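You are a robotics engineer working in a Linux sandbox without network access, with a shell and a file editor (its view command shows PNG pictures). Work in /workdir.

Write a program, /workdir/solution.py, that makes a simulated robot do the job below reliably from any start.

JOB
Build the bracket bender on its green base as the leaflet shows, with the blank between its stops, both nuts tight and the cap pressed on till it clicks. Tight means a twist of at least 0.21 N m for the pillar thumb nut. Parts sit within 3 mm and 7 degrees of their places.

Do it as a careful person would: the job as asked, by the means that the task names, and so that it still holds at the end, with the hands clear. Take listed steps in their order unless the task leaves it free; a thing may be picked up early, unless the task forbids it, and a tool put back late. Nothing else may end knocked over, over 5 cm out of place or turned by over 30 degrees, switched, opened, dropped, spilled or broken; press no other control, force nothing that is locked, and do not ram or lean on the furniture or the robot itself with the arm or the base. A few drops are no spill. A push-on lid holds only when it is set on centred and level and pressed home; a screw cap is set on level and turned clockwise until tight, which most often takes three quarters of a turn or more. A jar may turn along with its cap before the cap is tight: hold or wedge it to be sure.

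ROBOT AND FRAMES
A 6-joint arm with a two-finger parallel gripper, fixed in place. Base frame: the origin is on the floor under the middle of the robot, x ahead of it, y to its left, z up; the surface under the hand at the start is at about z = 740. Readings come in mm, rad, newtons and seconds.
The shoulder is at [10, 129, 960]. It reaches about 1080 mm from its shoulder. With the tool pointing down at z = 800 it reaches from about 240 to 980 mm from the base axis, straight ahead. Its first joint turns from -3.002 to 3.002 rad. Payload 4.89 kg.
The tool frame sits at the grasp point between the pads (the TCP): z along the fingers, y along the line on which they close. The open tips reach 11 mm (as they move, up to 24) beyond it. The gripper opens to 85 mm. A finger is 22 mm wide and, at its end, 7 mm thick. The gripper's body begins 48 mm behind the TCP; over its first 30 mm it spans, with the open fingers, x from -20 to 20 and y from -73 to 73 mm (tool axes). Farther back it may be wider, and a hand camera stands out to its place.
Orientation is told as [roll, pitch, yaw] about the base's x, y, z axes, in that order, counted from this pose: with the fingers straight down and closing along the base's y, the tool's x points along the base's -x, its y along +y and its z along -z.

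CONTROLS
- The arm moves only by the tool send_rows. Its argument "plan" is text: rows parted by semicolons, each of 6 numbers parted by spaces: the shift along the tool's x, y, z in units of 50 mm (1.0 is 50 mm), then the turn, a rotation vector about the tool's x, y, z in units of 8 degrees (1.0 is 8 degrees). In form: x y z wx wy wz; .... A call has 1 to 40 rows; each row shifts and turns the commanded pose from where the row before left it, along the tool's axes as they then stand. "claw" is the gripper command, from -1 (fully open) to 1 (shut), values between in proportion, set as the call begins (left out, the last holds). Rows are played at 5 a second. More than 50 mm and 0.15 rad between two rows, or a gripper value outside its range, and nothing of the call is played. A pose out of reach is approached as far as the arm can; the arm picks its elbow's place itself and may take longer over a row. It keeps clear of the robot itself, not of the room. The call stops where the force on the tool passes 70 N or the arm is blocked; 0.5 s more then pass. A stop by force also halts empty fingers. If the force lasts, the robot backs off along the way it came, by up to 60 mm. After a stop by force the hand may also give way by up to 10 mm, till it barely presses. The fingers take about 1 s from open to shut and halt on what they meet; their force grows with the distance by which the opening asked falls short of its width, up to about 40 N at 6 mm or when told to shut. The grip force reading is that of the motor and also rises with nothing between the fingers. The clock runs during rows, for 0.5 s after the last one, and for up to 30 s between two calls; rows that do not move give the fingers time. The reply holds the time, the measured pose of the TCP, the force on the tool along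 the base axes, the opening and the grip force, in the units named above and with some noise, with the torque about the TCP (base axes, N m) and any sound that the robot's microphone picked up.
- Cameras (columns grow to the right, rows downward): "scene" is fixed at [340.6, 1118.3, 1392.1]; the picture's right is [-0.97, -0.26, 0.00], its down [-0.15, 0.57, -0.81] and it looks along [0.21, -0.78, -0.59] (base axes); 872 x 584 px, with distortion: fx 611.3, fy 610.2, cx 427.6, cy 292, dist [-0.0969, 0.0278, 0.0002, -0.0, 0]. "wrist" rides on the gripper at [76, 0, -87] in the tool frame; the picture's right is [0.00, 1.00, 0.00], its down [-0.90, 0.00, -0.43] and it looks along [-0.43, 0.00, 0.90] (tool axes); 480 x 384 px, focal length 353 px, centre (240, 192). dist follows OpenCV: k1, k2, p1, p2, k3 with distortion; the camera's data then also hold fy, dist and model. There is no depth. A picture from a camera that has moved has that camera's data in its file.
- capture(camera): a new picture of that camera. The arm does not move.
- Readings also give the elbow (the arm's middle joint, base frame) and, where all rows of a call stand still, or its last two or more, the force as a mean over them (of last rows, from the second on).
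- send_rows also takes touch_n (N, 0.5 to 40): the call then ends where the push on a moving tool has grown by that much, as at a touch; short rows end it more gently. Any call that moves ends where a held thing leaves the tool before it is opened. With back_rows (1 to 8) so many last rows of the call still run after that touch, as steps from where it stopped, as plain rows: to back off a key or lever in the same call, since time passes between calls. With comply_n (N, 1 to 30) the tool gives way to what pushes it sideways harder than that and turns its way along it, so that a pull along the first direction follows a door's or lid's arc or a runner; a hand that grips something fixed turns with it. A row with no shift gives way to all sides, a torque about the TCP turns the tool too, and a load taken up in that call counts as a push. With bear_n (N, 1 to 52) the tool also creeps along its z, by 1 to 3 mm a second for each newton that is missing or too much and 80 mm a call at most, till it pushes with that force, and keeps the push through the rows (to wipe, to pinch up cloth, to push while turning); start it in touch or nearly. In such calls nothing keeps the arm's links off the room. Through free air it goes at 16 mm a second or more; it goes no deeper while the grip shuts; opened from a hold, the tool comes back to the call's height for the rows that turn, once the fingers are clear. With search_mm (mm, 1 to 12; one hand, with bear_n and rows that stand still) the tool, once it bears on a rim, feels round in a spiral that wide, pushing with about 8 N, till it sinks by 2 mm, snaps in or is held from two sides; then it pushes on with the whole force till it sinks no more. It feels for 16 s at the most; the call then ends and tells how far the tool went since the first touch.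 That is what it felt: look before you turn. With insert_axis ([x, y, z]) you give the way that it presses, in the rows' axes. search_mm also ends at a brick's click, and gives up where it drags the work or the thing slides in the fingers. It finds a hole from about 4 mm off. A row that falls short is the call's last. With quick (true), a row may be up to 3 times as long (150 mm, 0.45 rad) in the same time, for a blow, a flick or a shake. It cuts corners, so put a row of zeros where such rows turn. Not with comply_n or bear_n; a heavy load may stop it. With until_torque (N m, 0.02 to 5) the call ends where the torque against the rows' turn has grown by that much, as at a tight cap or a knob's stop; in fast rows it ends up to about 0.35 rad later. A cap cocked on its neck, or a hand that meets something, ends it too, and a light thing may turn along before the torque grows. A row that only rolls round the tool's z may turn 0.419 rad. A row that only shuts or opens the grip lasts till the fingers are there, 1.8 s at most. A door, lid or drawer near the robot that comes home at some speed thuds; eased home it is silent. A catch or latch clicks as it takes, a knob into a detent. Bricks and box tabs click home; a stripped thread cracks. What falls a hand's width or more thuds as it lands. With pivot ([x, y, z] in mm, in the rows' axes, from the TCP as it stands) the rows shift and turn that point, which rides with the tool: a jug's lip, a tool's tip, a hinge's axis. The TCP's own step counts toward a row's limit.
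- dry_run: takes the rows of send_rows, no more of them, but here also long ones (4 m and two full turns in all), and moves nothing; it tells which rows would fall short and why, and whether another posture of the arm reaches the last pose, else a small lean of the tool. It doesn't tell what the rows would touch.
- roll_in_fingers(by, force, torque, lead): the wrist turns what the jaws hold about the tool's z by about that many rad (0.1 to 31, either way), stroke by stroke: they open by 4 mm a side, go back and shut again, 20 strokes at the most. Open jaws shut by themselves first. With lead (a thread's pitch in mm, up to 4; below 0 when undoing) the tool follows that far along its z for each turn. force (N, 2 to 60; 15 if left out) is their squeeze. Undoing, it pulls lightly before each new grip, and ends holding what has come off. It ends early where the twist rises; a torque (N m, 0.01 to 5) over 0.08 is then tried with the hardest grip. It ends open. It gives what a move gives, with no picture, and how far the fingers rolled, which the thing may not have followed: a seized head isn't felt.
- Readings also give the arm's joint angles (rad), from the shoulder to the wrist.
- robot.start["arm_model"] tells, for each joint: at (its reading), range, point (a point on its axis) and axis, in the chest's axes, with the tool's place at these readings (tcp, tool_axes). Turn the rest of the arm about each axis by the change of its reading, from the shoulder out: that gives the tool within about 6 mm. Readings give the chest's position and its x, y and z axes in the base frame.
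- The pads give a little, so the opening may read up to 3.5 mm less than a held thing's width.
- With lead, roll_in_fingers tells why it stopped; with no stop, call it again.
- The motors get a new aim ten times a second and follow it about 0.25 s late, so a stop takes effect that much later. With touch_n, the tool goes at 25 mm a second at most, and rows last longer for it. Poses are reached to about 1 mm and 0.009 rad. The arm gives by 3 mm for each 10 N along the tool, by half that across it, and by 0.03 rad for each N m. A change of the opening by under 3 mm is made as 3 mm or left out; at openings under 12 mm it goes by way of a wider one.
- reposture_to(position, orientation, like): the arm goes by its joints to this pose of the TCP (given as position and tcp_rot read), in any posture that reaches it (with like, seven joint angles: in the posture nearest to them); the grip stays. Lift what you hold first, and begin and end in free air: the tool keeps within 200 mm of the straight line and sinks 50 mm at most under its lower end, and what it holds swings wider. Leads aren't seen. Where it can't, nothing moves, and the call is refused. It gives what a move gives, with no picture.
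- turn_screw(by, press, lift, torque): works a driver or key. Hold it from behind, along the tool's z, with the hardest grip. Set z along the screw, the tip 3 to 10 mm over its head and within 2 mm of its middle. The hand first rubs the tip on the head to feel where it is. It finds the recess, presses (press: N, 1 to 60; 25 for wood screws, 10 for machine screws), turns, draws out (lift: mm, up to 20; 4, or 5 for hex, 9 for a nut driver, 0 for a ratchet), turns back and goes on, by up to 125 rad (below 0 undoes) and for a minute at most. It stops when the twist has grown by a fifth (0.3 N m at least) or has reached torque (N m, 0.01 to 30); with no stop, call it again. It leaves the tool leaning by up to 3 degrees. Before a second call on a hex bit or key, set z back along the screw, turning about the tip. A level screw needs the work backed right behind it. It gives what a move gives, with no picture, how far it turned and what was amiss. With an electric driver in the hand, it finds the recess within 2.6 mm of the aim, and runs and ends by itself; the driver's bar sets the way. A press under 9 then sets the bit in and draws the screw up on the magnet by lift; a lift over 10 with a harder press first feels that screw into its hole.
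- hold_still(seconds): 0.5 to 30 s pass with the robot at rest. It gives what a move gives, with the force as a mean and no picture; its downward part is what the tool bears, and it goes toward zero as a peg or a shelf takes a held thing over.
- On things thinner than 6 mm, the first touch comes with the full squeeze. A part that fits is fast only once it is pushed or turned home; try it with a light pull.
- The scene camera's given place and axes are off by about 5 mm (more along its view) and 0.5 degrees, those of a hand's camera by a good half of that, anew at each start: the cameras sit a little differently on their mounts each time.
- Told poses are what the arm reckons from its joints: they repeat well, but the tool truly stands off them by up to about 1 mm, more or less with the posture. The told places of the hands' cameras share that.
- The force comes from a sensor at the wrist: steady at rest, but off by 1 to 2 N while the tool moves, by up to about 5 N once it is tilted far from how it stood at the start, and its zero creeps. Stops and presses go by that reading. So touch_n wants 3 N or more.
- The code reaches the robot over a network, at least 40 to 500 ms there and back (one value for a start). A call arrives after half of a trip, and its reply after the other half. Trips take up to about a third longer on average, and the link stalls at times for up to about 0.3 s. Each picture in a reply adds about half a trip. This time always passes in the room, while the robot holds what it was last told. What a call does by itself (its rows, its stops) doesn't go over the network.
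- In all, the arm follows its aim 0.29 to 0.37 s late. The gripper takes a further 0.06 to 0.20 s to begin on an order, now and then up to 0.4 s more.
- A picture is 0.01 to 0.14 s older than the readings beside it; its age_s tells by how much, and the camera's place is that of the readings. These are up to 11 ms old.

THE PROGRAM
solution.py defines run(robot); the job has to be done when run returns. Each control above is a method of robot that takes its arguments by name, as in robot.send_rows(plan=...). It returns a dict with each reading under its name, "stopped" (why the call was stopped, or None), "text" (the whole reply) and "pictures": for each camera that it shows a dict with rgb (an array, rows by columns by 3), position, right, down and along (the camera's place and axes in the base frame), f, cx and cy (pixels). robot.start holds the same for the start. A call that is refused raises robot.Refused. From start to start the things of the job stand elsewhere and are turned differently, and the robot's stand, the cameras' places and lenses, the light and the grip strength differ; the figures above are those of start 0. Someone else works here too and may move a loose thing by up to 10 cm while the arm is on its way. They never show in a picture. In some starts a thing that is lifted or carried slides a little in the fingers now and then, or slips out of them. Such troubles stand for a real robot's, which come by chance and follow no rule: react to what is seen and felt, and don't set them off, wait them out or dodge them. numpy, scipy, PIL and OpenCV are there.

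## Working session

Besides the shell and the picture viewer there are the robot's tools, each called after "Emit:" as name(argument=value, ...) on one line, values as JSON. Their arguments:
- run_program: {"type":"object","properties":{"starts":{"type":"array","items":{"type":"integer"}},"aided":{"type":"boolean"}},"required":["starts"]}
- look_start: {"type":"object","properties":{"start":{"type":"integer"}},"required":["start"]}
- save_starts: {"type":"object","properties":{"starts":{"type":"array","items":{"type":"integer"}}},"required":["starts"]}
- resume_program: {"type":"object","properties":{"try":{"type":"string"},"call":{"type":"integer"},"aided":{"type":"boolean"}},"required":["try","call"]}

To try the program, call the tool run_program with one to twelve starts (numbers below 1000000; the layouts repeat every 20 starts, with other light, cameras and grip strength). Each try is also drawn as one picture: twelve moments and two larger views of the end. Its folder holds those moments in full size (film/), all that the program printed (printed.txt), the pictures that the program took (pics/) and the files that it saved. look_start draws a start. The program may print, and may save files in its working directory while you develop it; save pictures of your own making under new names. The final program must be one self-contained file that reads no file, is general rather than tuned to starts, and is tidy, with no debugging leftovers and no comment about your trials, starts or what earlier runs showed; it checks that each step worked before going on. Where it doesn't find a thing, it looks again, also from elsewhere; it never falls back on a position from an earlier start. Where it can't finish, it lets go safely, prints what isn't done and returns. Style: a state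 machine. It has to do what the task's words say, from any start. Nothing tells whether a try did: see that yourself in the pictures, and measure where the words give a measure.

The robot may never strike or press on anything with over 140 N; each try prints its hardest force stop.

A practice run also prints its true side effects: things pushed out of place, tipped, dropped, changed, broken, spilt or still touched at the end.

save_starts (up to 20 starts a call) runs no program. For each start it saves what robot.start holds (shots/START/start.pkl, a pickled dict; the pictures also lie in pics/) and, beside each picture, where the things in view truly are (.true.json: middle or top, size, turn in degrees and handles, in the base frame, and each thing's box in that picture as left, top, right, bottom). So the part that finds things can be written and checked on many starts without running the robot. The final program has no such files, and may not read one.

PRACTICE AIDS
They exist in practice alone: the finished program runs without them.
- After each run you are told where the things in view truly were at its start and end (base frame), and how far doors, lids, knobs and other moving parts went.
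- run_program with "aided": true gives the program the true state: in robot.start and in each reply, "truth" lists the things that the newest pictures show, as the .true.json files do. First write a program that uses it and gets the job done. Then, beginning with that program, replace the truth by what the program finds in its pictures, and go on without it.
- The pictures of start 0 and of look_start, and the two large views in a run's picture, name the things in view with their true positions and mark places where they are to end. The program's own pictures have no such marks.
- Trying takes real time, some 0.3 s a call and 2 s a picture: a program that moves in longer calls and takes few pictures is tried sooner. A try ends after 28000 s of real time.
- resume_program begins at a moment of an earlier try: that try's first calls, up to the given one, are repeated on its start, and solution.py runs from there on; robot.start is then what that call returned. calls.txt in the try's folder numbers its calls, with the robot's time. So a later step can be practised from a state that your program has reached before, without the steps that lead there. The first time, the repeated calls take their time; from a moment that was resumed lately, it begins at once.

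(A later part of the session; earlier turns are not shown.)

```bash
cd /workdir; ls runs/004_start0 runs/004_start0/pics | head -80; grep ^go runs/004_start0/printed.txt; head -5 runs/004_start0/calls.txt; cat > tmp/mont.py <<'E'
import sys,cv2,numpy as np
def mont(ims,out,cols=2,scale=1.0):
    ims=[cv2.imread(i) if isinstance(i,str) else i for i in ims]
    ims=[cv2.resize(i,None,fx=scale,fy=scale,interpolation=cv2.INTER_CUBIC if scale>1 else cv2.INTER_AREA) for i in ims]
    h=max(i.shape[0] for i in ims); w=max(i.shape[1] for i in ims)
    rows=-(-len(ims)//cols); M=np.zeros((rows*h,cols*w,3),np.uint8)
    for k,i in enumerate(ims): M[(k//cols)*h:(k//cols)*h+i.shape[0],(k%cols)*w:(k%cols)*w+i.shape[1]]=i
    cv2.imwrite(out,M)
if __name__=='__main__':
    mont(sys.argv[4:],sys.argv[1],int(sys.argv[2]),float(sys.argv[3]))
E
python3 - <<'E'
import sys; sys.path.insert(0,'tmp')
from mont import *
import pickle
L=lambda n: pickle.load(open(f'runs/004_start0/{n}.pkl','rb'))['pictures']['wrist']['rgb'][:,:,::-1]
mont([L('leaf%d'%i)[::-1,::-1] for i in range(6)],'tmp/a.png',3,1.35)
mont([L('part%d'%i) for i in range(10)],'tmp/b.png',4,1)
E
```

```text
runs/004_start0:
a.pkl
calls.txt
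film
film.png
leaf0.pkl
leaf1.pkl
leaf2.pkl
leaf3.pkl
leaf4.pkl
leaf5.pkl
part0.pkl
part1.pkl
part2.pkl
part3.pkl
part4.pkl
part5.pkl
part6.pkl
part7.pkl
part8.pkl
part9.pkl
pics
printed.txt
solution.py

runs/004_start0/pics:
000_scene.json
000_scene.png
000_wrist.json
000_wrist.png
002_wrist.json
002_wrist.png
004_wrist.json
004_wrist.png
007_wrist.json
007_wrist.png
009_wrist.json
009_wrist.png
011_wrist.json
011_wrist.png
014_wrist.json
014_wrist.png
016_wrist.json
016_wrist.png
021_wrist.json
021_wrist.png
025_wrist.json
025_wrist.png
030_wrist.json
030_wrist.png
035_wrist.json
035_wrist.png
040_wrist.json
040_wrist.png
045_wrist.json
045_wrist.png
050_wrist.json
050_wrist.png
055_wrist.json
055_wrist.png
059_wrist.json
059_wrist.png
064_wrist.json
064_wrist.png
go [ 600  325 1050] [599.8, 324.4, 1050.1] [0.002, -0.295, -0.002] 1.4 [] None 1.1
go [720 445 970] [720.7, 445.7, 970.9] [-0.002, -0.351, 0.003] 3.8 [] None 1.56
go [720 325 970] [719.4, 324.4, 970.0] [0.0, -0.356, 0.0] 5.8 [] None 1.41
go [720 205 970] [719.8, 205.0, 969.6] [0.0, -0.349, 0.002] 7.5 [] None 1.16
go [670 445 890] [671.4, 445.4, 889.6] [-0.005, -0.349, 0.002] 10.1 [] None 1.75
go [670 325 890] [669.7, 325.0, 889.6] [0.004, -0.353, -0.003] 12.2 [] None 1.07
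go [670 205 890] [669.0, 205.0, 889.9] [0.005, -0.353, -0.003] 14.2 [] None 1.14
go [600 325 950] [600.8, 325.0, 950.4] [-0.002, 0.0, -0.003] 16.2 [] None 1.1
go [600 325 900] [599.9, 324.8, 899.6] [0.0, 0.004, -0.004] 17.4 [] None 0.94
go [600 325 880] [600.2, 324.8, 879.7] [0.0, 0.003, 0.005] 18.5 [] None 1.65
go [600 325 900] [599.9, 325.4, 900.2] [0.0, 0.0, 0.0] 19.9 [] None 0.88
go [600 400 900] [599.6, 400.3, 899.9] [0.0, 0.0, -0.003] 21.3 [] None 0.95
go [600 400 880] [599.9, 399.6, 879.9] [0.0, 0.002, 0.005] 22.4 [] None 0.8
go [600 400 900] [600.1, 399.8, 900.1] [0.0, 0.0, -0.004] 23.8 [] None 1.49
go [560 530 900] [559.5, 530.3, 900.0] [-0.004, -0.007, 0.005] 25.4 [] None 1.39
go [560 530 830] [560.1, 529.8, 829.4] [0.005, 0.003, -0.002] 26.7 [] None 1.11
go [560 530 900] [559.8, 530.5, 900.0] [-0.004, 0.0, -0.002] 28.3 [] None 1.19
go [660 560 900] [660.0, 559.5, 900.7] [-0.005, 0.003, -0.002] 29.8 [] None 2.12
go [660 560 830] [660.2, 560.9, 829.2] [0.004, -0.004, 0.004] 31.1 [] None 1.05
go [660 560 900] [660.6, 559.5, 900.9] [0.004, -0.002, 0.004] 32.6 [] None 1.08
go [540 670 900] [539.6, 670.8, 899.7] [0.002, 0.0, -0.005] 34.5 [] None 1.53
go [540 670 830] [540.1, 670.3, 830.5] [-0.005, 0.002, 0.005] 35.8 [] None 1.81
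go [540 670 900] [540.3, 669.5, 899.8] [-0.002, 0.0, -0.002] 37.4 [] None 0.89
go [650 700 900] [641.8, 696.9, 900.2] [0.009, 0.0, -0.002] 39.0 [] None 1.03
go [650 700 850] [649.8, 699.6, 849.9] [-0.002, -0.002, -0.002] 40.3 [] None 0.95
go [650 700 900] [648.6, 698.0, 873.4] [0.002, -0.005, -0.002] 41.9 [] None 0.96
go [670 100 900] [671.6, 99.8, 900.4] [0.004, -0.005, -0.002] 45.9 [] None 3.04
go [670 100 830] [669.3, 99.0, 830.7] [-0.002, 0.005, 0.007] 47.2 [] None 1.67
go [670 100 900] [669.8, 100.6, 899.6] [-0.002, 0.002, -0.002] 48.8 [] None 1.12
go [560 150 900] [560.2, 150.2, 899.6] [-0.003, 0.0, -0.002] 50.5 [] None 1.3
go [560 150 850] [559.8, 150.0, 850.7] [0.0, -0.002, 0.007] 51.8 [] None 0.93
go [560 150 900] [559.6, 149.9, 899.2] [0.0, -0.003, -0.001] 53.4 [] None 1.08
go [570  60 900] [570.8, 59.7, 899.5] [0.002, 0.005, -0.002] 54.9 [] None 1.03
go [570  60 820] [569.9, 60.0, 820.2] [-0.002, 0.0, -0.002] 56.2 [] None 0.94
go [570  60 900] [569.8, 60.2, 900.1] [0.002, -0.004, -0.002] 57.8 [] None 1.13
go [570 -30 900] [570.0, -30.6, 899.9] [0.004, -0.002, -0.002] 59.3 [] None 1.84
go [570 -30 820] [570.3, -29.9, 819.9] [0.0, 0.009, 0.007] 60.6 [] None 1.15
go [570 -30 900] [569.5, -29.7, 899.9] [-0.007, -0.003, -0.002] 62.3 [] None 1.2
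1 1.4 s send_rows
2 1.6 s capture
3 3.8 s send_rows
4 4.0 s capture
5 5.8 s send_rows
```

View /workdir/tmp/a.png

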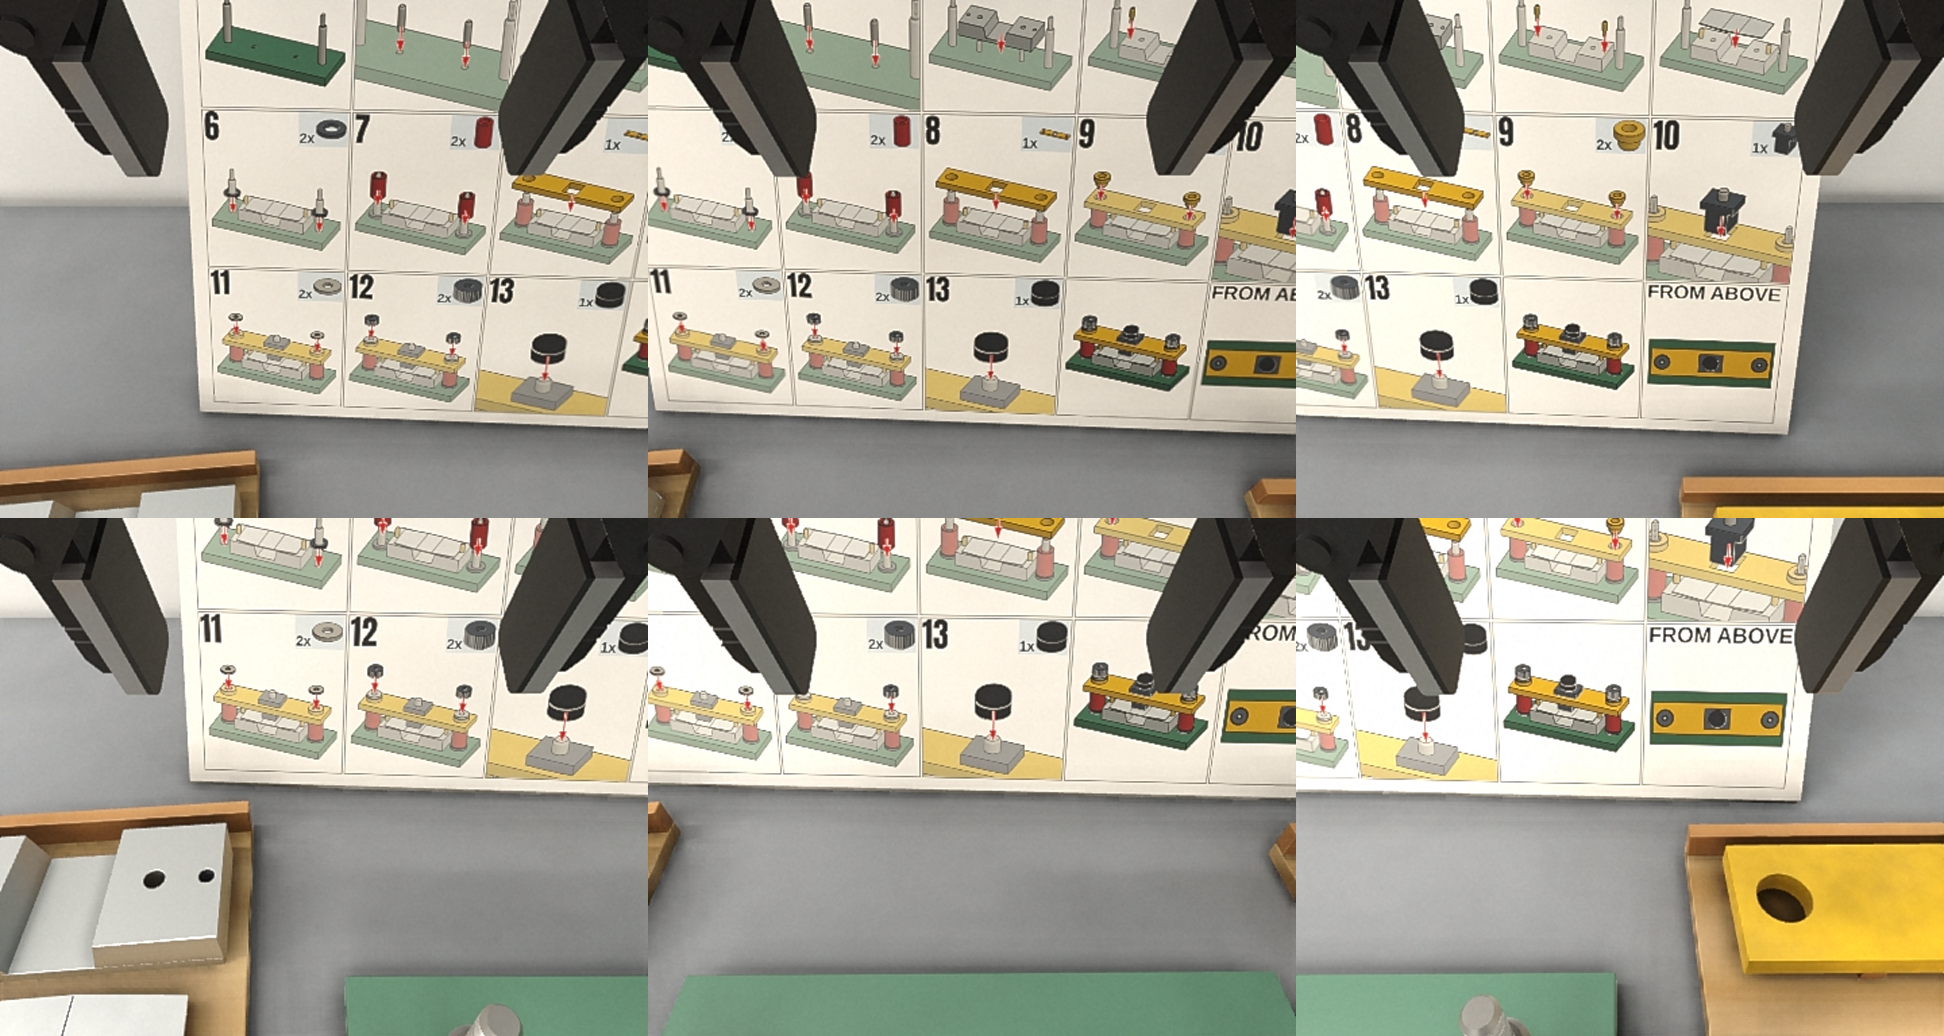

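View /workdir/tmp/b.png

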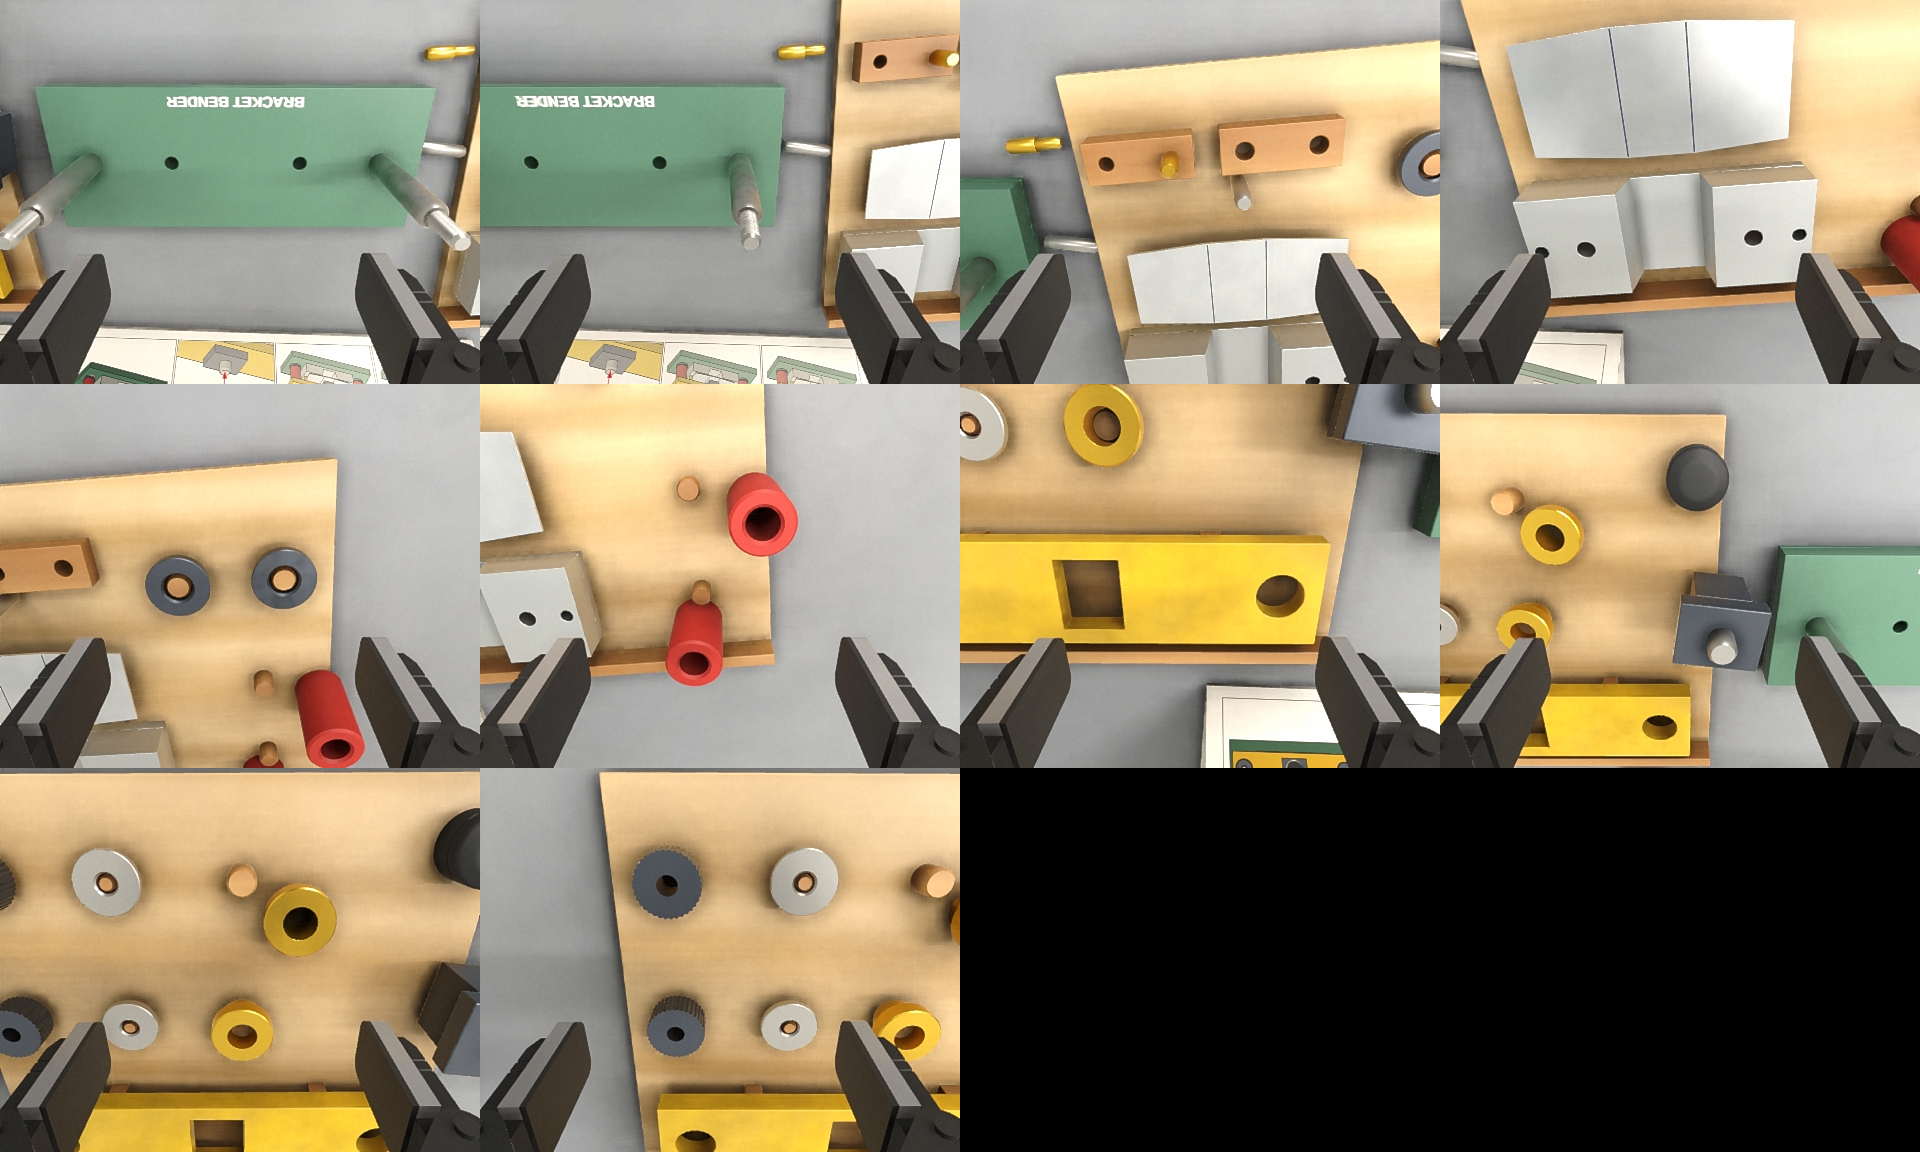

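```bash
cd /workdir
cat > tmp/xlib.py <<'E'
import numpy as np, pickle, time
from scipy.spatial.transform import Rotation as Rot
R0=np.diag([-1.,1,-1])
def Rof(rpy): return Rot.from_euler('xyz',rpy).as_matrix()@R0
class X:
    def __init__(s,robot):
        s.robot=robot; s.r=robot.start; s.log=open('log.txt','w'); s.n=0
    def p(s,*a): print(*a,file=s.log,flush=True)
    def rows(s,rows,tag='',**kw):
        r=s.robot.send_rows(plan=';'.join(' '.join('%.5f'%v for v in list(np.array(w[:3])/50)+list(np.array(w[3:])/np.radians(8))) for w in rows),**kw); s.r=r
        s.p(tag,r['time_s'],r['position'],r['tcp_rot'],r['ft_force'],r['width'],r['grip_force'],r['joint angles'],r['stopped'])
        return r
    def go(s,p,R,step=40,still=0,**kw):
        r=s.r; p0=np.array(r['position']); Ra=Rof(r['tcp_rot'])
        d=np.array(p)-p0; w=Rot.from_matrix(Ra.T@R).as_rotvec()
        n=int(max(1,np.ceil(np.linalg.norm(d)/step),np.ceil(np.linalg.norm(w)/0.12)))
        rows=[];Rc=Ra
        for i in range(n):
            rows.append(list(Rc.T@d/n)+list(w/n))
            Rc=Rc@Rot.from_rotvec(w/n).as_matrix()
        return s.rows(rows+[[0]*6]*still,'go %s'%np.round(p,1),**kw)
    def cap(s,name,cam='wrist'):
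        r=s.robot.capture(camera=cam); d=r['pictures'][cam]; d['reading']={k:v for k,v in s.r.items() if k not in('pictures','truth')}; d['truth']=r.get('truth')
        pickle.dump(d,open(name+'.pkl','wb')); return d
E
cat tmp/xlib.py > solution.py; cat >> solution.py <<'E'
def run(robot):
    x=X(robot); Z=[0]*6; D=Rof([0,0,0])
    x.go([430,325,850],D)
    for i in range(4): x.rows([Z],'zero')
    for i in range(6): x.rows([[0.3,0,0,0,0,0]],'+x .3')
    for i in range(6): x.rows([[-0.3,0,0,0,0,0]],'-x .3')
    for i in range(4): x.rows([[0,0.3,0,0,0,0]],'+y .3')
    for i in range(4): x.rows([[0,-0.3,0,0,0,0]],'-y .3')
    for i in range(3): x.rows([[0,0,0,0,0,0.003]],'+rz')
    for i in range(3): x.rows([[0,0,0,0,0,-0.003]],'-rz')
    for i in range(2):
        x.rows([[30,0,0,0,0,0]],'+x30'); x.rows([Z],'zero'); x.rows([Z],'zero')
        x.rows([[-30,0,0,0,0,0]],'-x30'); x.rows([Z],'zero'); x.rows([Z],'zero')
    x.rows([[0,0,30,0,0,0]],'+z30'); x.rows([Z],'zero');x.rows([[0,0,-30,0,0,0]],'-z30'); x.rows([Z],'zero')
    for i,c in enumerate([-1,-0.5,0,0.3,0.6,0.8,1]):
        x.go([430,325,785],D,claw=c); x.rows([Z]*3,'claw %s'%c); x.cap('claw%d'%i)
        r=x.rows([[0,0,5,0,0,0]]*8,'touch',touch_n=4)
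        if i==0: x.p(r['text'])
        x.rows([Z]*2,'rest'); x.rows([[0,0,-0.5,0,0,0]],'up');x.rows([[0,0,-0.5,0,0,0]],'up')
    x.go([450,480,900],D,claw=-1)
    for i,yw in enumerate([0,0.8,1.57,2.6,-1.57]):
        x.go([450,620,1000],Rof([0,0,yw])); x.cap('sc%d'%i,'scene')
    x.go([450,620,1000],D,claw=1); x.go([450,620,1000],Rof([0,0,1.57])); x.cap('sc5','scene')
    x.p(robot.dry_run(plan='0 -8 0 0 0 0;-8 0 0 0 0 0'))
    x.p(robot.hold_still(seconds=0.5))
E
```

```text
(no output)
```

Emit:
run_program(starts=[0])

```text
start 0: the program ran to its end; ended at 140 s after 112 calls; force stops 0; side effects: none; picture: runs/005_start0/film.png
truly, at the start (base frame, mm): bender base middle [600.0, 325.0, 794.0], turned -90.0 degrees; channel die middle [677.0, 559.0, 761.0], turned -85.0 degrees; scribed bracket blank middle [609.0, 554.0, 762.0], turned -85.0 degrees; punch plate middle [672.0, 50.0, 763.0], turned -90.0 degrees; forming punch middle [586.0, 173.0, 776.0], turned 83.0 degrees; steel dowel middle [552.0, 552.0, 764.0], turned -123.0 degrees; blank stop middle [537.0, 520.0, 763.0], turned -85.0 degrees; spring seat middle [537.0, 694.0, 759.0], turned -85.0 degrees; urethane spring middle [615.0, 721.0, 771.0], turned 69.0 degrees; guide bush middle [541.0, 88.0, 759.0], turned -72.0 degrees; pillar washer middle [526.0, 8.0, 759.0], turned -90.0 degrees; steel dowel middle [595.0, 460.0, 744.0], turned 173.0 degrees; blank stop middle [536.0, 450.0, 744.0], turned 93.0 degrees; spring seat middle [541.0, 642.0, 759.0], turned -85.0 degrees; urethane spring middle [688.0, 689.0, 771.0], turned 42.0 degrees; guide bush middle [598.0, 64.0, 759.0], turned -90.0 degrees
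truly, at the end (base frame, mm): bender base middle [600.0, 325.0, 794.0], turned -90.0 degrees; channel die middle [677.0, 559.0, 761.0], turned -85.0 degrees; scribed bracket blank middle [609.0, 554.0, 762.0], turned -85.0 degrees; punch plate middle [672.0, 50.0, 763.0], turned -90.0 degrees; steel dowel middle [552.0, 552.0, 764.0], turned -123.0 degrees; blank stop middle [537.0, 520.0, 763.0], turned -85.0 degrees; spring seat middle [537.0, 694.0, 759.0], turned -85.0 degrees; urethane spring middle [615.0, 721.0, 771.0], turned 69.0 degrees; steel dowel middle [595.0, 460.0, 744.0], turned 173.0 degrees; blank stop middle [536.0, 450.0, 744.0], turned 93.0 degrees; spring seat middle [541.0, 642.0, 759.0], turned -85.0 degrees; urethane spring middle [688.0, 689.0, 771.0], turned 42.0 degrees; die parts board middle [607.0, 602.0, 752.0], turned -85.0 degrees
```

```bash
cd /workdir; cat runs/005_start0/log.txt | sed 's/, /,/g'; python3 - <<'E'
import sys; sys.path.insert(0,'tmp')
from mont import *
import pickle
L=lambda n: pickle.load(open(f'runs/005_start0/{n}.pkl','rb'))['rgb'][:,:,::-1]
mont([L('sc%d'%i)[0:400,330:700] for i in range(6)],'tmp/a.png',3,1.3)
mont([L('claw%d'%i) for i in range(7)],'tmp/b.png',4,.8)
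E
```

```text
go [430 325 850] 2.0 [429.9,324.9,849.7] [0.0,-0.002,0.0] [0.3,0.6,0.4] 85.3 0.1 [0.445,0.239,0.0,2.133,2.372,1.571,0.445] None
zero 3.1 [429.8,324.6,849.7] [0.0,0.0,0.0] [0.2,0.3,0.3] 85.3 0.1 [0.445,0.239,0.0,2.135,2.374,1.571,0.445] None
zero 4.2 [429.8,324.6,849.6] [0.0,0.0,0.0] [0.1,0.2,0.4] 85.3 0.2 [0.445,0.239,0.0,2.135,2.374,1.571,0.445] None
zero 5.2 [429.8,324.7,849.7] [0.0,0.0,0.0] [-0.1,0.8,0.4] 85.3 0.0 [0.445,0.239,0.0,2.135,2.374,1.571,0.445] None
zero 6.3 [429.8,324.6,849.6] [0.0,0.0,0.0] [0.0,0.8,0.4] 85.3 0.0 [0.445,0.239,0.0,2.135,2.374,1.571,0.445] None
+x .3 7.4 [429.8,324.6,849.7] [0.0,0.0,0.0] [0.1,0.5,0.5] 85.3 0.1 [0.445,0.239,0.0,2.135,2.374,1.571,0.445] None
+x .3 8.5 [429.8,324.6,849.6] [0.0,0.0,0.0] [-0.2,0.6,0.2] 85.3 0.0 [0.445,0.239,0.0,2.135,2.374,1.571,0.445] None
+x .3 9.6 [429.8,324.6,849.6] [0.0,0.0,0.0] [0.0,0.6,0.4] 85.3 0.0 [0.445,0.239,0.0,2.135,2.374,1.571,0.445] None
+x .3 10.7 [428.8,324.4,849.6] [0.002,0.0,0.0] [0.4,0.3,0.7] 85.3 0.1 [0.445,0.237,0.0,2.136,2.374,1.571,0.445] None
+x .3 11.8 [428.7,324.4,849.6] [0.0,0.0,0.0] [0.4,0.5,0.4] 85.3 0.1 [0.445,0.237,0.0,2.136,2.374,1.571,0.445] None
+x .3 12.8 [428.8,324.4,849.6] [0.0,0.0,0.0] [0.0,0.2,0.8] 85.3 0.0 [0.445,0.237,0.0,2.136,2.374,1.571,0.445] None
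-x .3 13.9 [428.7,324.4,849.6] [0.0,0.0,0.0] [0.4,0.5,0.4] 85.3 0.0 [0.445,0.237,0.0,2.136,2.374,1.571,0.445] None
-x .3 15.0 [428.7,324.4,849.6] [0.0,0.0,0.0] [0.1,0.5,0.5] 85.3 0.0 [0.445,0.237,0.0,2.136,2.374,1.571,0.445] None
-x .3 16.1 [428.7,324.4,849.6] [0.0,0.0,0.0] [0.3,0.3,0.3] 85.3 0.0 [0.445,0.237,0.0,2.136,2.374,1.571,0.445] None
-x .3 17.2 [429.7,324.5,849.5] [0.0,0.0,0.0] [-0.1,0.8,0.7] 85.3 0.0 [0.445,0.239,0.0,2.133,2.374,1.571,0.445] None
-x .3 18.2 [429.7,324.6,849.6] [0.0,0.0,0.0] [-0.2,0.8,0.6] 85.3 0.0 [0.445,0.239,0.0,2.133,2.374,1.571,0.445] None
-x .3 19.3 [429.7,324.6,849.6] [0.0,0.0,0.0] [0.1,0.7,1.1] 85.3 0.1 [0.445,0.239,0.0,2.133,2.374,1.571,0.445] None
+y .3 20.4 [429.7,324.6,849.6] [0.0,0.0,0.0] [-0.2,1.0,0.5] 85.3 0.1 [0.445,0.239,0.0,2.133,2.374,1.571,0.445] None
+y .3 21.5 [429.7,324.6,849.6] [0.0,0.0,0.0] [-0.1,0.9,0.9] 85.3 0.0 [0.445,0.239,0.0,2.133,2.374,1.571,0.445] None
+y .3 22.6 [430.2,325.8,849.5] [0.0,0.0,0.0] [-0.5,0.8,0.3] 85.3 0.0 [0.447,0.241,0.0,2.129,2.372,1.571,0.447] None
+y .3 23.6 [430.2,325.8,849.6] [0.0,0.0,0.0] [-0.3,0.6,0.3] 85.3 0.1 [0.447,0.241,0.0,2.129,2.372,1.571,0.447] None
-y .3 24.7 [430.2,325.8,849.6] [0.0,0.0,0.0] [-0.4,0.3,0.4] 85.3 0.1 [0.447,0.241,0.0,2.129,2.372,1.571,0.447] None
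-y .3 25.8 [430.2,325.8,849.6] [0.0,0.0,0.0] [-0.5,0.6,0.1] 85.3 0.1 [0.447,0.241,0.0,2.129,2.372,1.571,0.447] None
-y .3 26.9 [429.9,324.8,849.7] [0.002,0.0,0.0] [-0.5,0.6,0.1] 85.3 0.0 [0.445,0.239,0.0,2.133,2.372,1.571,0.445] None
-y .3 27.9 [429.9,324.8,849.6] [0.0,0.0,0.0] [-0.4,0.7,0.7] 85.3 0.2 [0.445,0.239,0.0,2.133,2.372,1.571,0.445] None
+rz 29.0 [429.9,324.8,849.6] [0.0,0.0,0.0] [-0.4,0.7,0.2] 85.3 0.1 [0.445,0.239,0.0,2.133,2.372,1.571,0.445] None
+rz 30.1 [429.9,324.8,849.6] [0.0,0.0,-0.009] [-0.3,0.0,0.1] 85.3 0.1 [0.445,0.239,0.0,2.133,2.372,1.571,0.454] None
+rz 31.2 [429.9,324.8,849.6] [0.0,0.0,-0.009] [-0.5,0.6,0.6] 85.3 0.0 [0.445,0.239,0.0,2.133,2.372,1.571,0.454] None
-rz 32.3 [429.9,324.8,849.6] [0.0,0.0,-0.009] [-0.5,0.6,0.1] 85.3 0.0 [0.445,0.239,0.0,2.133,2.372,1.571,0.454] None
-rz 33.3 [429.9,324.9,849.6] [0.002,0.0,-0.009] [-0.5,0.3,0.2] 85.3 0.1 [0.445,0.239,0.0,2.133,2.372,1.571,0.454] None
-rz 34.4 [429.9,324.9,849.6] [0.002,0.0,0.0] [-0.4,0.3,0.4] 85.3 0.0 [0.445,0.239,0.0,2.133,2.372,1.571,0.445] None
+x30 35.5 [400.1,324.5,849.1] [0.0,-0.002,0.0] [-0.1,0.3,0.0] 85.3 0.0 [0.473,0.194,0.0,2.194,2.391,1.571,0.473] None
zero 36.6 [400.2,324.6,849.2] [0.002,0.0,0.0] [0.3,0.4,-0.1] 85.3 0.1 [0.473,0.194,0.0,2.194,2.388,1.571,0.473] None
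zero 37.6 [400.2,324.6,849.2] [0.002,0.0,0.0] [0.4,0.1,0.0] 85.3 0.1 [0.473,0.194,0.0,2.194,2.388,1.571,0.473] None
-x30 38.7 [430.1,324.5,849.6] [0.002,0.002,0.0] [-0.8,0.3,0.1] 85.3 0.0 [0.443,0.239,0.0,2.133,2.37,1.569,0.443] None
zero 39.8 [430.0,324.6,849.6] [0.002,0.0,0.0] [-0.6,0.2,0.1] 85.3 0.0 [0.443,0.239,0.0,2.133,2.372,1.571,0.443] None
zero 40.9 [430.0,324.6,849.5] [0.002,0.0,0.0] [-0.7,0.3,0.3] 85.3 0.1 [0.443,0.239,0.0,2.133,2.372,1.571,0.443] None
+x30 42.0 [399.9,324.5,849.4] [0.0,-0.002,0.0] [-0.6,0.4,-0.2] 85.3 0.0 [0.473,0.194,0.0,2.194,2.389,1.571,0.473] None
zero 43.1 [400.0,324.6,849.4] [0.002,0.0,0.0] [-0.1,0.2,0.2] 85.3 0.1 [0.473,0.194,0.0,2.192,2.388,1.571,0.473] None
zero 44.1 [400.0,324.6,849.4] [0.002,0.0,0.0] [-0.4,0.2,0.0] 85.3 0.1 [0.473,0.194,0.0,2.192,2.388,1.571,0.473] None
-x30 45.2 [430.4,324.4,849.6] [0.002,0.002,0.0] [-0.8,0.1,0.0] 85.3 0.1 [0.443,0.239,0.0,2.131,2.37,1.569,0.443] None
zero 46.3 [430.1,324.4,849.7] [0.002,0.0,0.0] [-0.9,0.3,0.1] 85.3 0.0 [0.443,0.239,0.0,2.133,2.372,1.571,0.443] None
zero 47.4 [430.1,324.4,849.7] [0.0,0.0,0.0] [-0.9,0.1,-0.1] 85.3 0.1 [0.443,0.239,0.0,2.133,2.372,1.571,0.443] None
+z30 48.4 [430.0,324.5,820.0] [0.0,0.0,0.0] [-0.7,0.5,0.1] 85.3 0.0 [0.443,0.3,0.0,2.157,2.457,1.571,0.443] None
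zero 49.5 [430.0,324.5,820.0] [0.002,0.0,0.0] [-0.9,0.6,0.4] 85.3 0.1 [0.443,0.3,0.0,2.157,2.459,1.571,0.443] None
-z30 50.6 [429.9,324.7,849.8] [0.002,-0.002,0.0] [-0.1,0.2,-1.2] 85.3 0.0 [0.443,0.237,0.0,2.135,2.374,1.571,0.443] None
zero 51.7 [429.9,324.7,849.7] [0.0,0.0,0.0] [-0.2,0.3,-0.9] 85.3 0.1 [0.443,0.239,0.0,2.133,2.372,1.571,0.443] None
go [430 325 785] 53.0 [430.5,324.8,785.3] [0.0,0.0,0.0] [-0.7,0.2,0.0] 85.3 0.1 [0.443,0.38,0.0,2.176,2.559,1.571,0.443] None
claw -1 54.4 [430.3,324.7,785.2] [0.002,0.0,0.0] [-0.5,0.1,-0.1] 85.3 0.0 [0.443,0.38,0.0,2.178,2.56,1.571,0.443] None
touch 57.3 [430.3,324.7,751.1] [0.0,-0.002,0.0] [-0.6,0.6,1.8] 85.3 0.5 [0.445,0.464,0.0,2.19,2.656,1.571,0.445] stopped in row 8: the force on the tool changed by as much as was asked; the commanded pose now lies on the row's line,as far along as the tool got
time_s: 57.3
position: [430.3,324.7,751.1]
tcp_rot: [0.0,-0.002,0.0]
ft_force: [-0.6,0.6,1.8]
ft_torque: [-0.09,-0.08,0.03]
width: 85.3
grip_force: 0.5
joint angles: [0.445,0.464,0.0,2.19,2.656,1.571,0.445]
elbow: [228.9,88.2,1340.1]
joints allow a turn about the tool's z of: [2.618,-3.491]
chest position: [0.1,-0.1,960.1]
chest axes: [[1.0,0.0,0.0],[0.0,1.0,0.0],[0.0,0.0,1.0]]
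stopped in row 8: the force on the tool changed by as much as was asked; the commanded pose now lies on the row's line,as far along as the tool got
rest 58.5 [430.3,324.7,751.2] [0.0,0.0,0.0] [-0.4,0.4,0.6] 85.3 0.2 [0.445,0.464,0.0,2.19,2.656,1.571,0.443] None
up 59.6 [430.3,324.7,751.2] [0.0,0.0,0.0] [-0.6,0.4,0.8] 85.3 0.1 [0.445,0.464,0.0,2.19,2.656,1.571,0.443] None
up 60.7 [430.4,324.6,752.1] [0.0,0.0,0.0] [-0.8,0.2,0.2] 85.3 0.1 [0.443,0.463,0.0,2.19,2.653,1.571,0.443] None
go [430 325 785] 62.5 [429.9,325.6,784.9] [0.002,0.0,0.0] [-0.3,0.0,-0.9] 64.3 0.1 [0.447,0.382,0.0,2.178,2.56,1.571,0.447] None
claw -0.5 64.0 [429.9,325.5,784.8] [0.002,0.0,0.0] [-0.3,0.0,-0.5] 64.3 0.0 [0.447,0.382,0.0,2.178,2.56,1.571,0.447] None
touch 66.5 [429.8,325.6,758.4] [0.0,0.0,0.0] [-0.9,0.5,2.0] 64.3 0.1 [0.447,0.447,0.0,2.189,2.635,1.571,0.447] stopped in row 8: the force on the tool changed by as much as was asked; the commanded pose now lies on the row's line,as far along as the tool got
rest 67.8 [429.8,325.6,758.3] [0.0,0.0,0.0] [-0.6,0.6,1.1] 64.3 0.4 [0.447,0.447,0.0,2.189,2.637,1.571,0.447] None
up 68.9 [429.8,325.6,758.3] [0.0,0.0,0.0] [-0.5,0.2,1.2] 64.3 0.3 [0.447,0.447,0.0,2.189,2.637,1.571,0.447] None
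up 70.0 [429.6,325.6,759.4] [0.002,0.0,0.0] [-0.4,0.2,0.4] 64.3 0.1 [0.447,0.445,0.0,2.189,2.634,1.571,0.447] None
go [430 325 785] 71.8 [429.6,325.0,784.9] [0.002,0.0,0.0] [-0.9,0.0,-0.4] 42.5 0.0 [0.445,0.382,0.0,2.18,2.562,1.571,0.445] None
claw 0 73.2 [429.6,325.0,784.8] [0.002,0.0,0.0] [-1.0,0.1,-0.2] 42.5 0.0 [0.445,0.382,0.0,2.18,2.562,1.571,0.445] None
touch 75.6 [430.2,325.1,762.9] [0.0,0.0,0.0] [-0.4,-0.2,2.0] 42.5 0.1 [0.445,0.436,0.0,2.187,2.623,1.571,0.445] stopped in row 7: the force on the tool changed by as much as was asked; the commanded pose now lies on the row's line,as far along as the tool got
rest 76.9 [430.2,325.1,762.9] [0.0,0.0,0.0] [-0.4,-0.1,1.0] 42.5 0.3 [0.445,0.436,0.0,2.187,2.623,1.571,0.445] None
up 78.0 [430.2,325.1,762.9] [0.0,0.0,0.0] [-0.1,-0.2,0.6] 42.5 0.1 [0.445,0.436,0.0,2.187,2.623,1.571,0.445] None
up 79.0 [430.1,325.1,763.7] [0.002,0.0,0.0] [-0.1,0.0,0.2] 42.5 0.0 [0.445,0.435,0.0,2.187,2.621,1.571,0.445] None
go [430 325 785] 80.8 [430.1,325.0,785.0] [0.002,0.0,0.0] [-0.3,0.0,-0.5] 30.3 0.1 [0.445,0.382,0.0,2.178,2.56,1.571,0.445] None
claw 0.3 82.3 [430.1,325.0,784.9] [0.002,0.0,0.0] [-0.3,0.1,-0.2] 30.3 0.0 [0.445,0.382,0.0,2.178,2.56,1.571,0.445] None
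touch 84.7 [430.0,324.9,763.9] [0.0,0.0,0.0] [-0.5,0.4,1.6] 30.3 0.0 [0.445,0.433,0.0,2.187,2.621,1.571,0.445] stopped in row 7: the force on the tool changed by as much as was asked; the commanded pose now lies on the row's line,as far along as the tool got
rest 86.0 [430.0,324.9,763.9] [0.002,0.0,0.0] [-0.6,0.3,0.4] 30.3 0.0 [0.445,0.433,0.0,2.187,2.621,1.571,0.445] None
up 87.0 [430.0,324.9,763.9] [0.002,0.0,0.0] [-0.6,-0.1,0.7] 30.3 0.0 [0.445,0.433,0.0,2.187,2.621,1.571,0.445] None
up 88.1 [429.8,324.9,765.0] [0.002,0.0,0.0] [-0.7,0.7,-0.2] 30.3 0.0 [0.445,0.429,0.0,2.187,2.618,1.571,0.445] None
go [430 325 785] 89.9 [430.1,324.8,784.6] [-0.007,-0.004,0.0] [-0.3,0.0,-0.4] 17.3 0.1 [0.449,0.384,0.0,2.176,2.559,1.578,0.449] None
claw 0.6 91.4 [430.1,324.8,784.5] [-0.007,-0.004,0.0] [-0.1,0.0,-0.6] 17.3 0.1 [0.449,0.384,0.0,2.176,2.559,1.578,0.449] None
touch 93.7 [430.0,324.9,764.8] [-0.007,-0.002,0.0] [-0.2,0.2,0.3] 17.3 0.1 [0.449,0.431,0.0,2.183,2.615,1.578,0.449] stopped in row 6: the force on the tool changed by as much as was asked; the commanded pose now lies on the row's line,as far along as the tool got
rest 95.0 [430.0,325.1,764.8] [-0.007,-0.002,0.0] [-0.4,-0.3,0.8] 17.3 0.1 [0.449,0.431,0.0,2.183,2.615,1.578,0.449] None
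up 96.1 [430.0,325.1,764.8] [-0.007,-0.002,0.0] [-0.4,0.1,0.9] 17.3 0.0 [0.449,0.431,0.0,2.183,2.615,1.578,0.449] None
up 97.4 [430.0,324.8,765.8] [-0.007,-0.002,0.0] [-0.2,-0.2,0.1] 17.3 0.0 [0.449,0.429,0.0,2.183,2.613,1.578,0.449] None
go [430 325 785] 99.2 [429.9,324.8,784.4] [0.002,0.0,0.0] [-1.1,0.1,-0.1] 8.8 0.0 [0.445,0.382,0.0,2.18,2.562,1.571,0.445] None
claw 0.8 100.6 [429.8,324.8,784.3] [0.002,0.0,0.0] [-0.9,-0.1,-0.1] 8.8 0.1 [0.445,0.382,0.0,2.18,2.562,1.571,0.445] None
touch 102.9 [430.0,324.9,764.7] [0.0,0.0,0.0] [-0.8,-0.5,1.1] 8.8 0.0 [0.445,0.431,0.0,2.187,2.618,1.571,0.445] stopped in row 6: the force on the tool changed by as much as was asked; the commanded pose now lies on the row's line,as far along as the tool got
rest 104.2 [430.0,324.9,764.7] [0.002,0.0,0.0] [-0.7,-0.5,0.4] 8.8 0.1 [0.445,0.431,0.0,2.187,2.618,1.571,0.445] None
up 105.3 [430.0,324.9,764.7] [0.002,0.0,0.0] [-0.9,-0.4,0.5] 8.8 0.0 [0.445,0.431,0.0,2.187,2.618,1.571,0.445] None
up 106.4 [430.1,324.9,765.8] [0.002,0.0,0.0] [-0.7,-0.6,-0.1] 8.8 0.0 [0.445,0.428,0.0,2.187,2.616,1.571,0.445] None
go [430 325 785] 108.1 [430.3,325.1,785.0] [0.002,0.0,0.0] [-0.5,-0.4,-0.9] 0.0 32.4 [0.445,0.382,0.0,2.178,2.562,1.571,0.445] None
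claw 1 109.6 [430.3,325.1,785.0] [0.002,0.0,0.0] [-0.9,-0.1,-0.4] 0.0 32.1 [0.445,0.382,0.0,2.178,2.562,1.571,0.445] None
touch 111.9 [430.0,325.0,764.4] [0.0,0.0,0.0] [-1.1,0.1,1.2] 0.0 32.1 [0.445,0.431,0.0,2.187,2.62,1.571,0.445] stopped in row 7: the force on the tool changed by as much as was asked; the commanded pose now lies on the row's line,as far along as the tool got
rest 113.2 [430.0,325.0,764.4] [0.002,0.0,0.0] [-0.9,0.3,0.5] 0.0 32.4 [0.445,0.431,0.0,2.187,2.62,1.571,0.445] None
up 114.3 [430.0,325.0,764.4] [0.002,0.0,0.0] [-0.7,0.0,0.5] 0.0 31.9 [0.445,0.431,0.0,2.187,2.62,1.571,0.445] None
up 115.4 [430.0,325.1,765.2] [0.002,0.0,0.0] [-0.8,0.0,0.1] 0.0 32.0 [0.445,0.429,0.0,2.187,2.616,1.571,0.445] None
go [450 480 900] 117.5 [450.2,479.9,899.4] [-0.005,-0.004,0.0] [-1.3,0.0,-0.4] 84.7 0.0 [0.672,0.415,0.0,1.712,2.128,1.576,0.674] None
go [ 450  620 1000] 119.3 [450.6,619.7,1000.5] [0.002,0.007,-0.002] [-0.4,-0.1,0.0] 84.7 0.1 [0.822,0.586,0.0,1.166,1.751,1.566,0.824] None
go [ 450  620 1000] 121.9 [450.2,620.3,1000.3] [0.004,0.0,0.801] [-0.9,-0.1,-0.1] 84.7 0.0 [0.824,0.586,0.0,1.169,1.756,1.567,0.024] None
go [ 450  620 1000] 124.5 [450.0,620.1,1000.1] [-0.005,0.002,1.569] [-0.9,0.1,0.0] 84.7 0.0 [0.827,0.585,0.0,1.171,1.758,1.576,-0.742] None
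go [ 450  620 1000] 127.5 [449.7,620.3,1000.2] [0.0,0.0,2.604] [-1.2,0.7,-0.3] 84.7 0.1 [0.826,0.586,0.0,1.169,1.754,1.571,-1.778] None
go [ 450  620 1000] 131.1 [449.7,620.2,1000.3] [0.003,0.0,-2.398] [-1.0,0.0,0.3] 84.7 0.2 [0.827,0.586,0.0,1.169,1.756,1.574,-3.058] None
go [ 450  620 1000] 133.2 [448.6,620.9,1000.2] [0.003,0.0,-2.391] [-0.6,-0.1,-0.1] 0.0 23.4 [0.829,0.586,0.0,1.169,1.756,1.574,-3.063] None
go [ 450  620 1000] 138.1 [450.5,620.0,999.7] [0.0,-0.001,1.568] [-1.1,0.3,0.1] 0.0 32.2 [0.824,0.585,0.0,1.171,1.758,1.569,-0.744] None
{'stopped': None,'text': 'would fall short: row 1,2 (row 1: joint 3 at its end (1 is at the shoulder); short by 167.0 mm and 0.0 rad; no clear posture reaches the last pose from here)','would fall short': 'row 1,2 (row 1: joint 3 at its end (1 is at the shoulder); short by 167.0 mm and 0.0 rad; no clear posture reaches the last pose from here)','pictures': {}}
{'stopped': None,'text': 'time_s: 139.9\nposition: [450.2,620.0,999.8]\ntcp_rot: [0.0,-0.002,1.569]\nft_force: [-1.0,0.4,-0.1]\nmean force: [-1.04,0.32,-0.01]\nft_torque: [-0.08,-0.12,0.02]\nwidth: 0.0\ngrip_force: 31.7\njoint angles: [0.824,0.585,0.0,1.173,1.758,1.569,-0.744]\nelbow: [214.1,176.9,1313.8]\nchest position: [0.1,-0.1,960.1]\nchest axes: [[1.0,0.0,0.0],[0.0,1.0,0.0],[0.0,0.0,1.0]]','time_s': 139.9,'position': [450.2,620.0,999.8],'tcp_rot': [0.0,-0.002,1.569],'ft_force': [-1.0,0.4,-0.1],'mean force': [-1.04,0.32,-0.01],'ft_torque': [-0.08,-0.12,0.02],'width': 0.0,'grip_force': 31.7,'joint angles': [0.824,0.585,0.0,1.173,1.758,1.569,-0.744],'elbow': [214.1,176.9,1313.8],'chest position': [0.1,-0.1,960.1],'chest axes': [[1.0,0.0,0.0],[0.0,1.0,0.0],[0.0,0.0,1.0]],'pictures': {}}
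```

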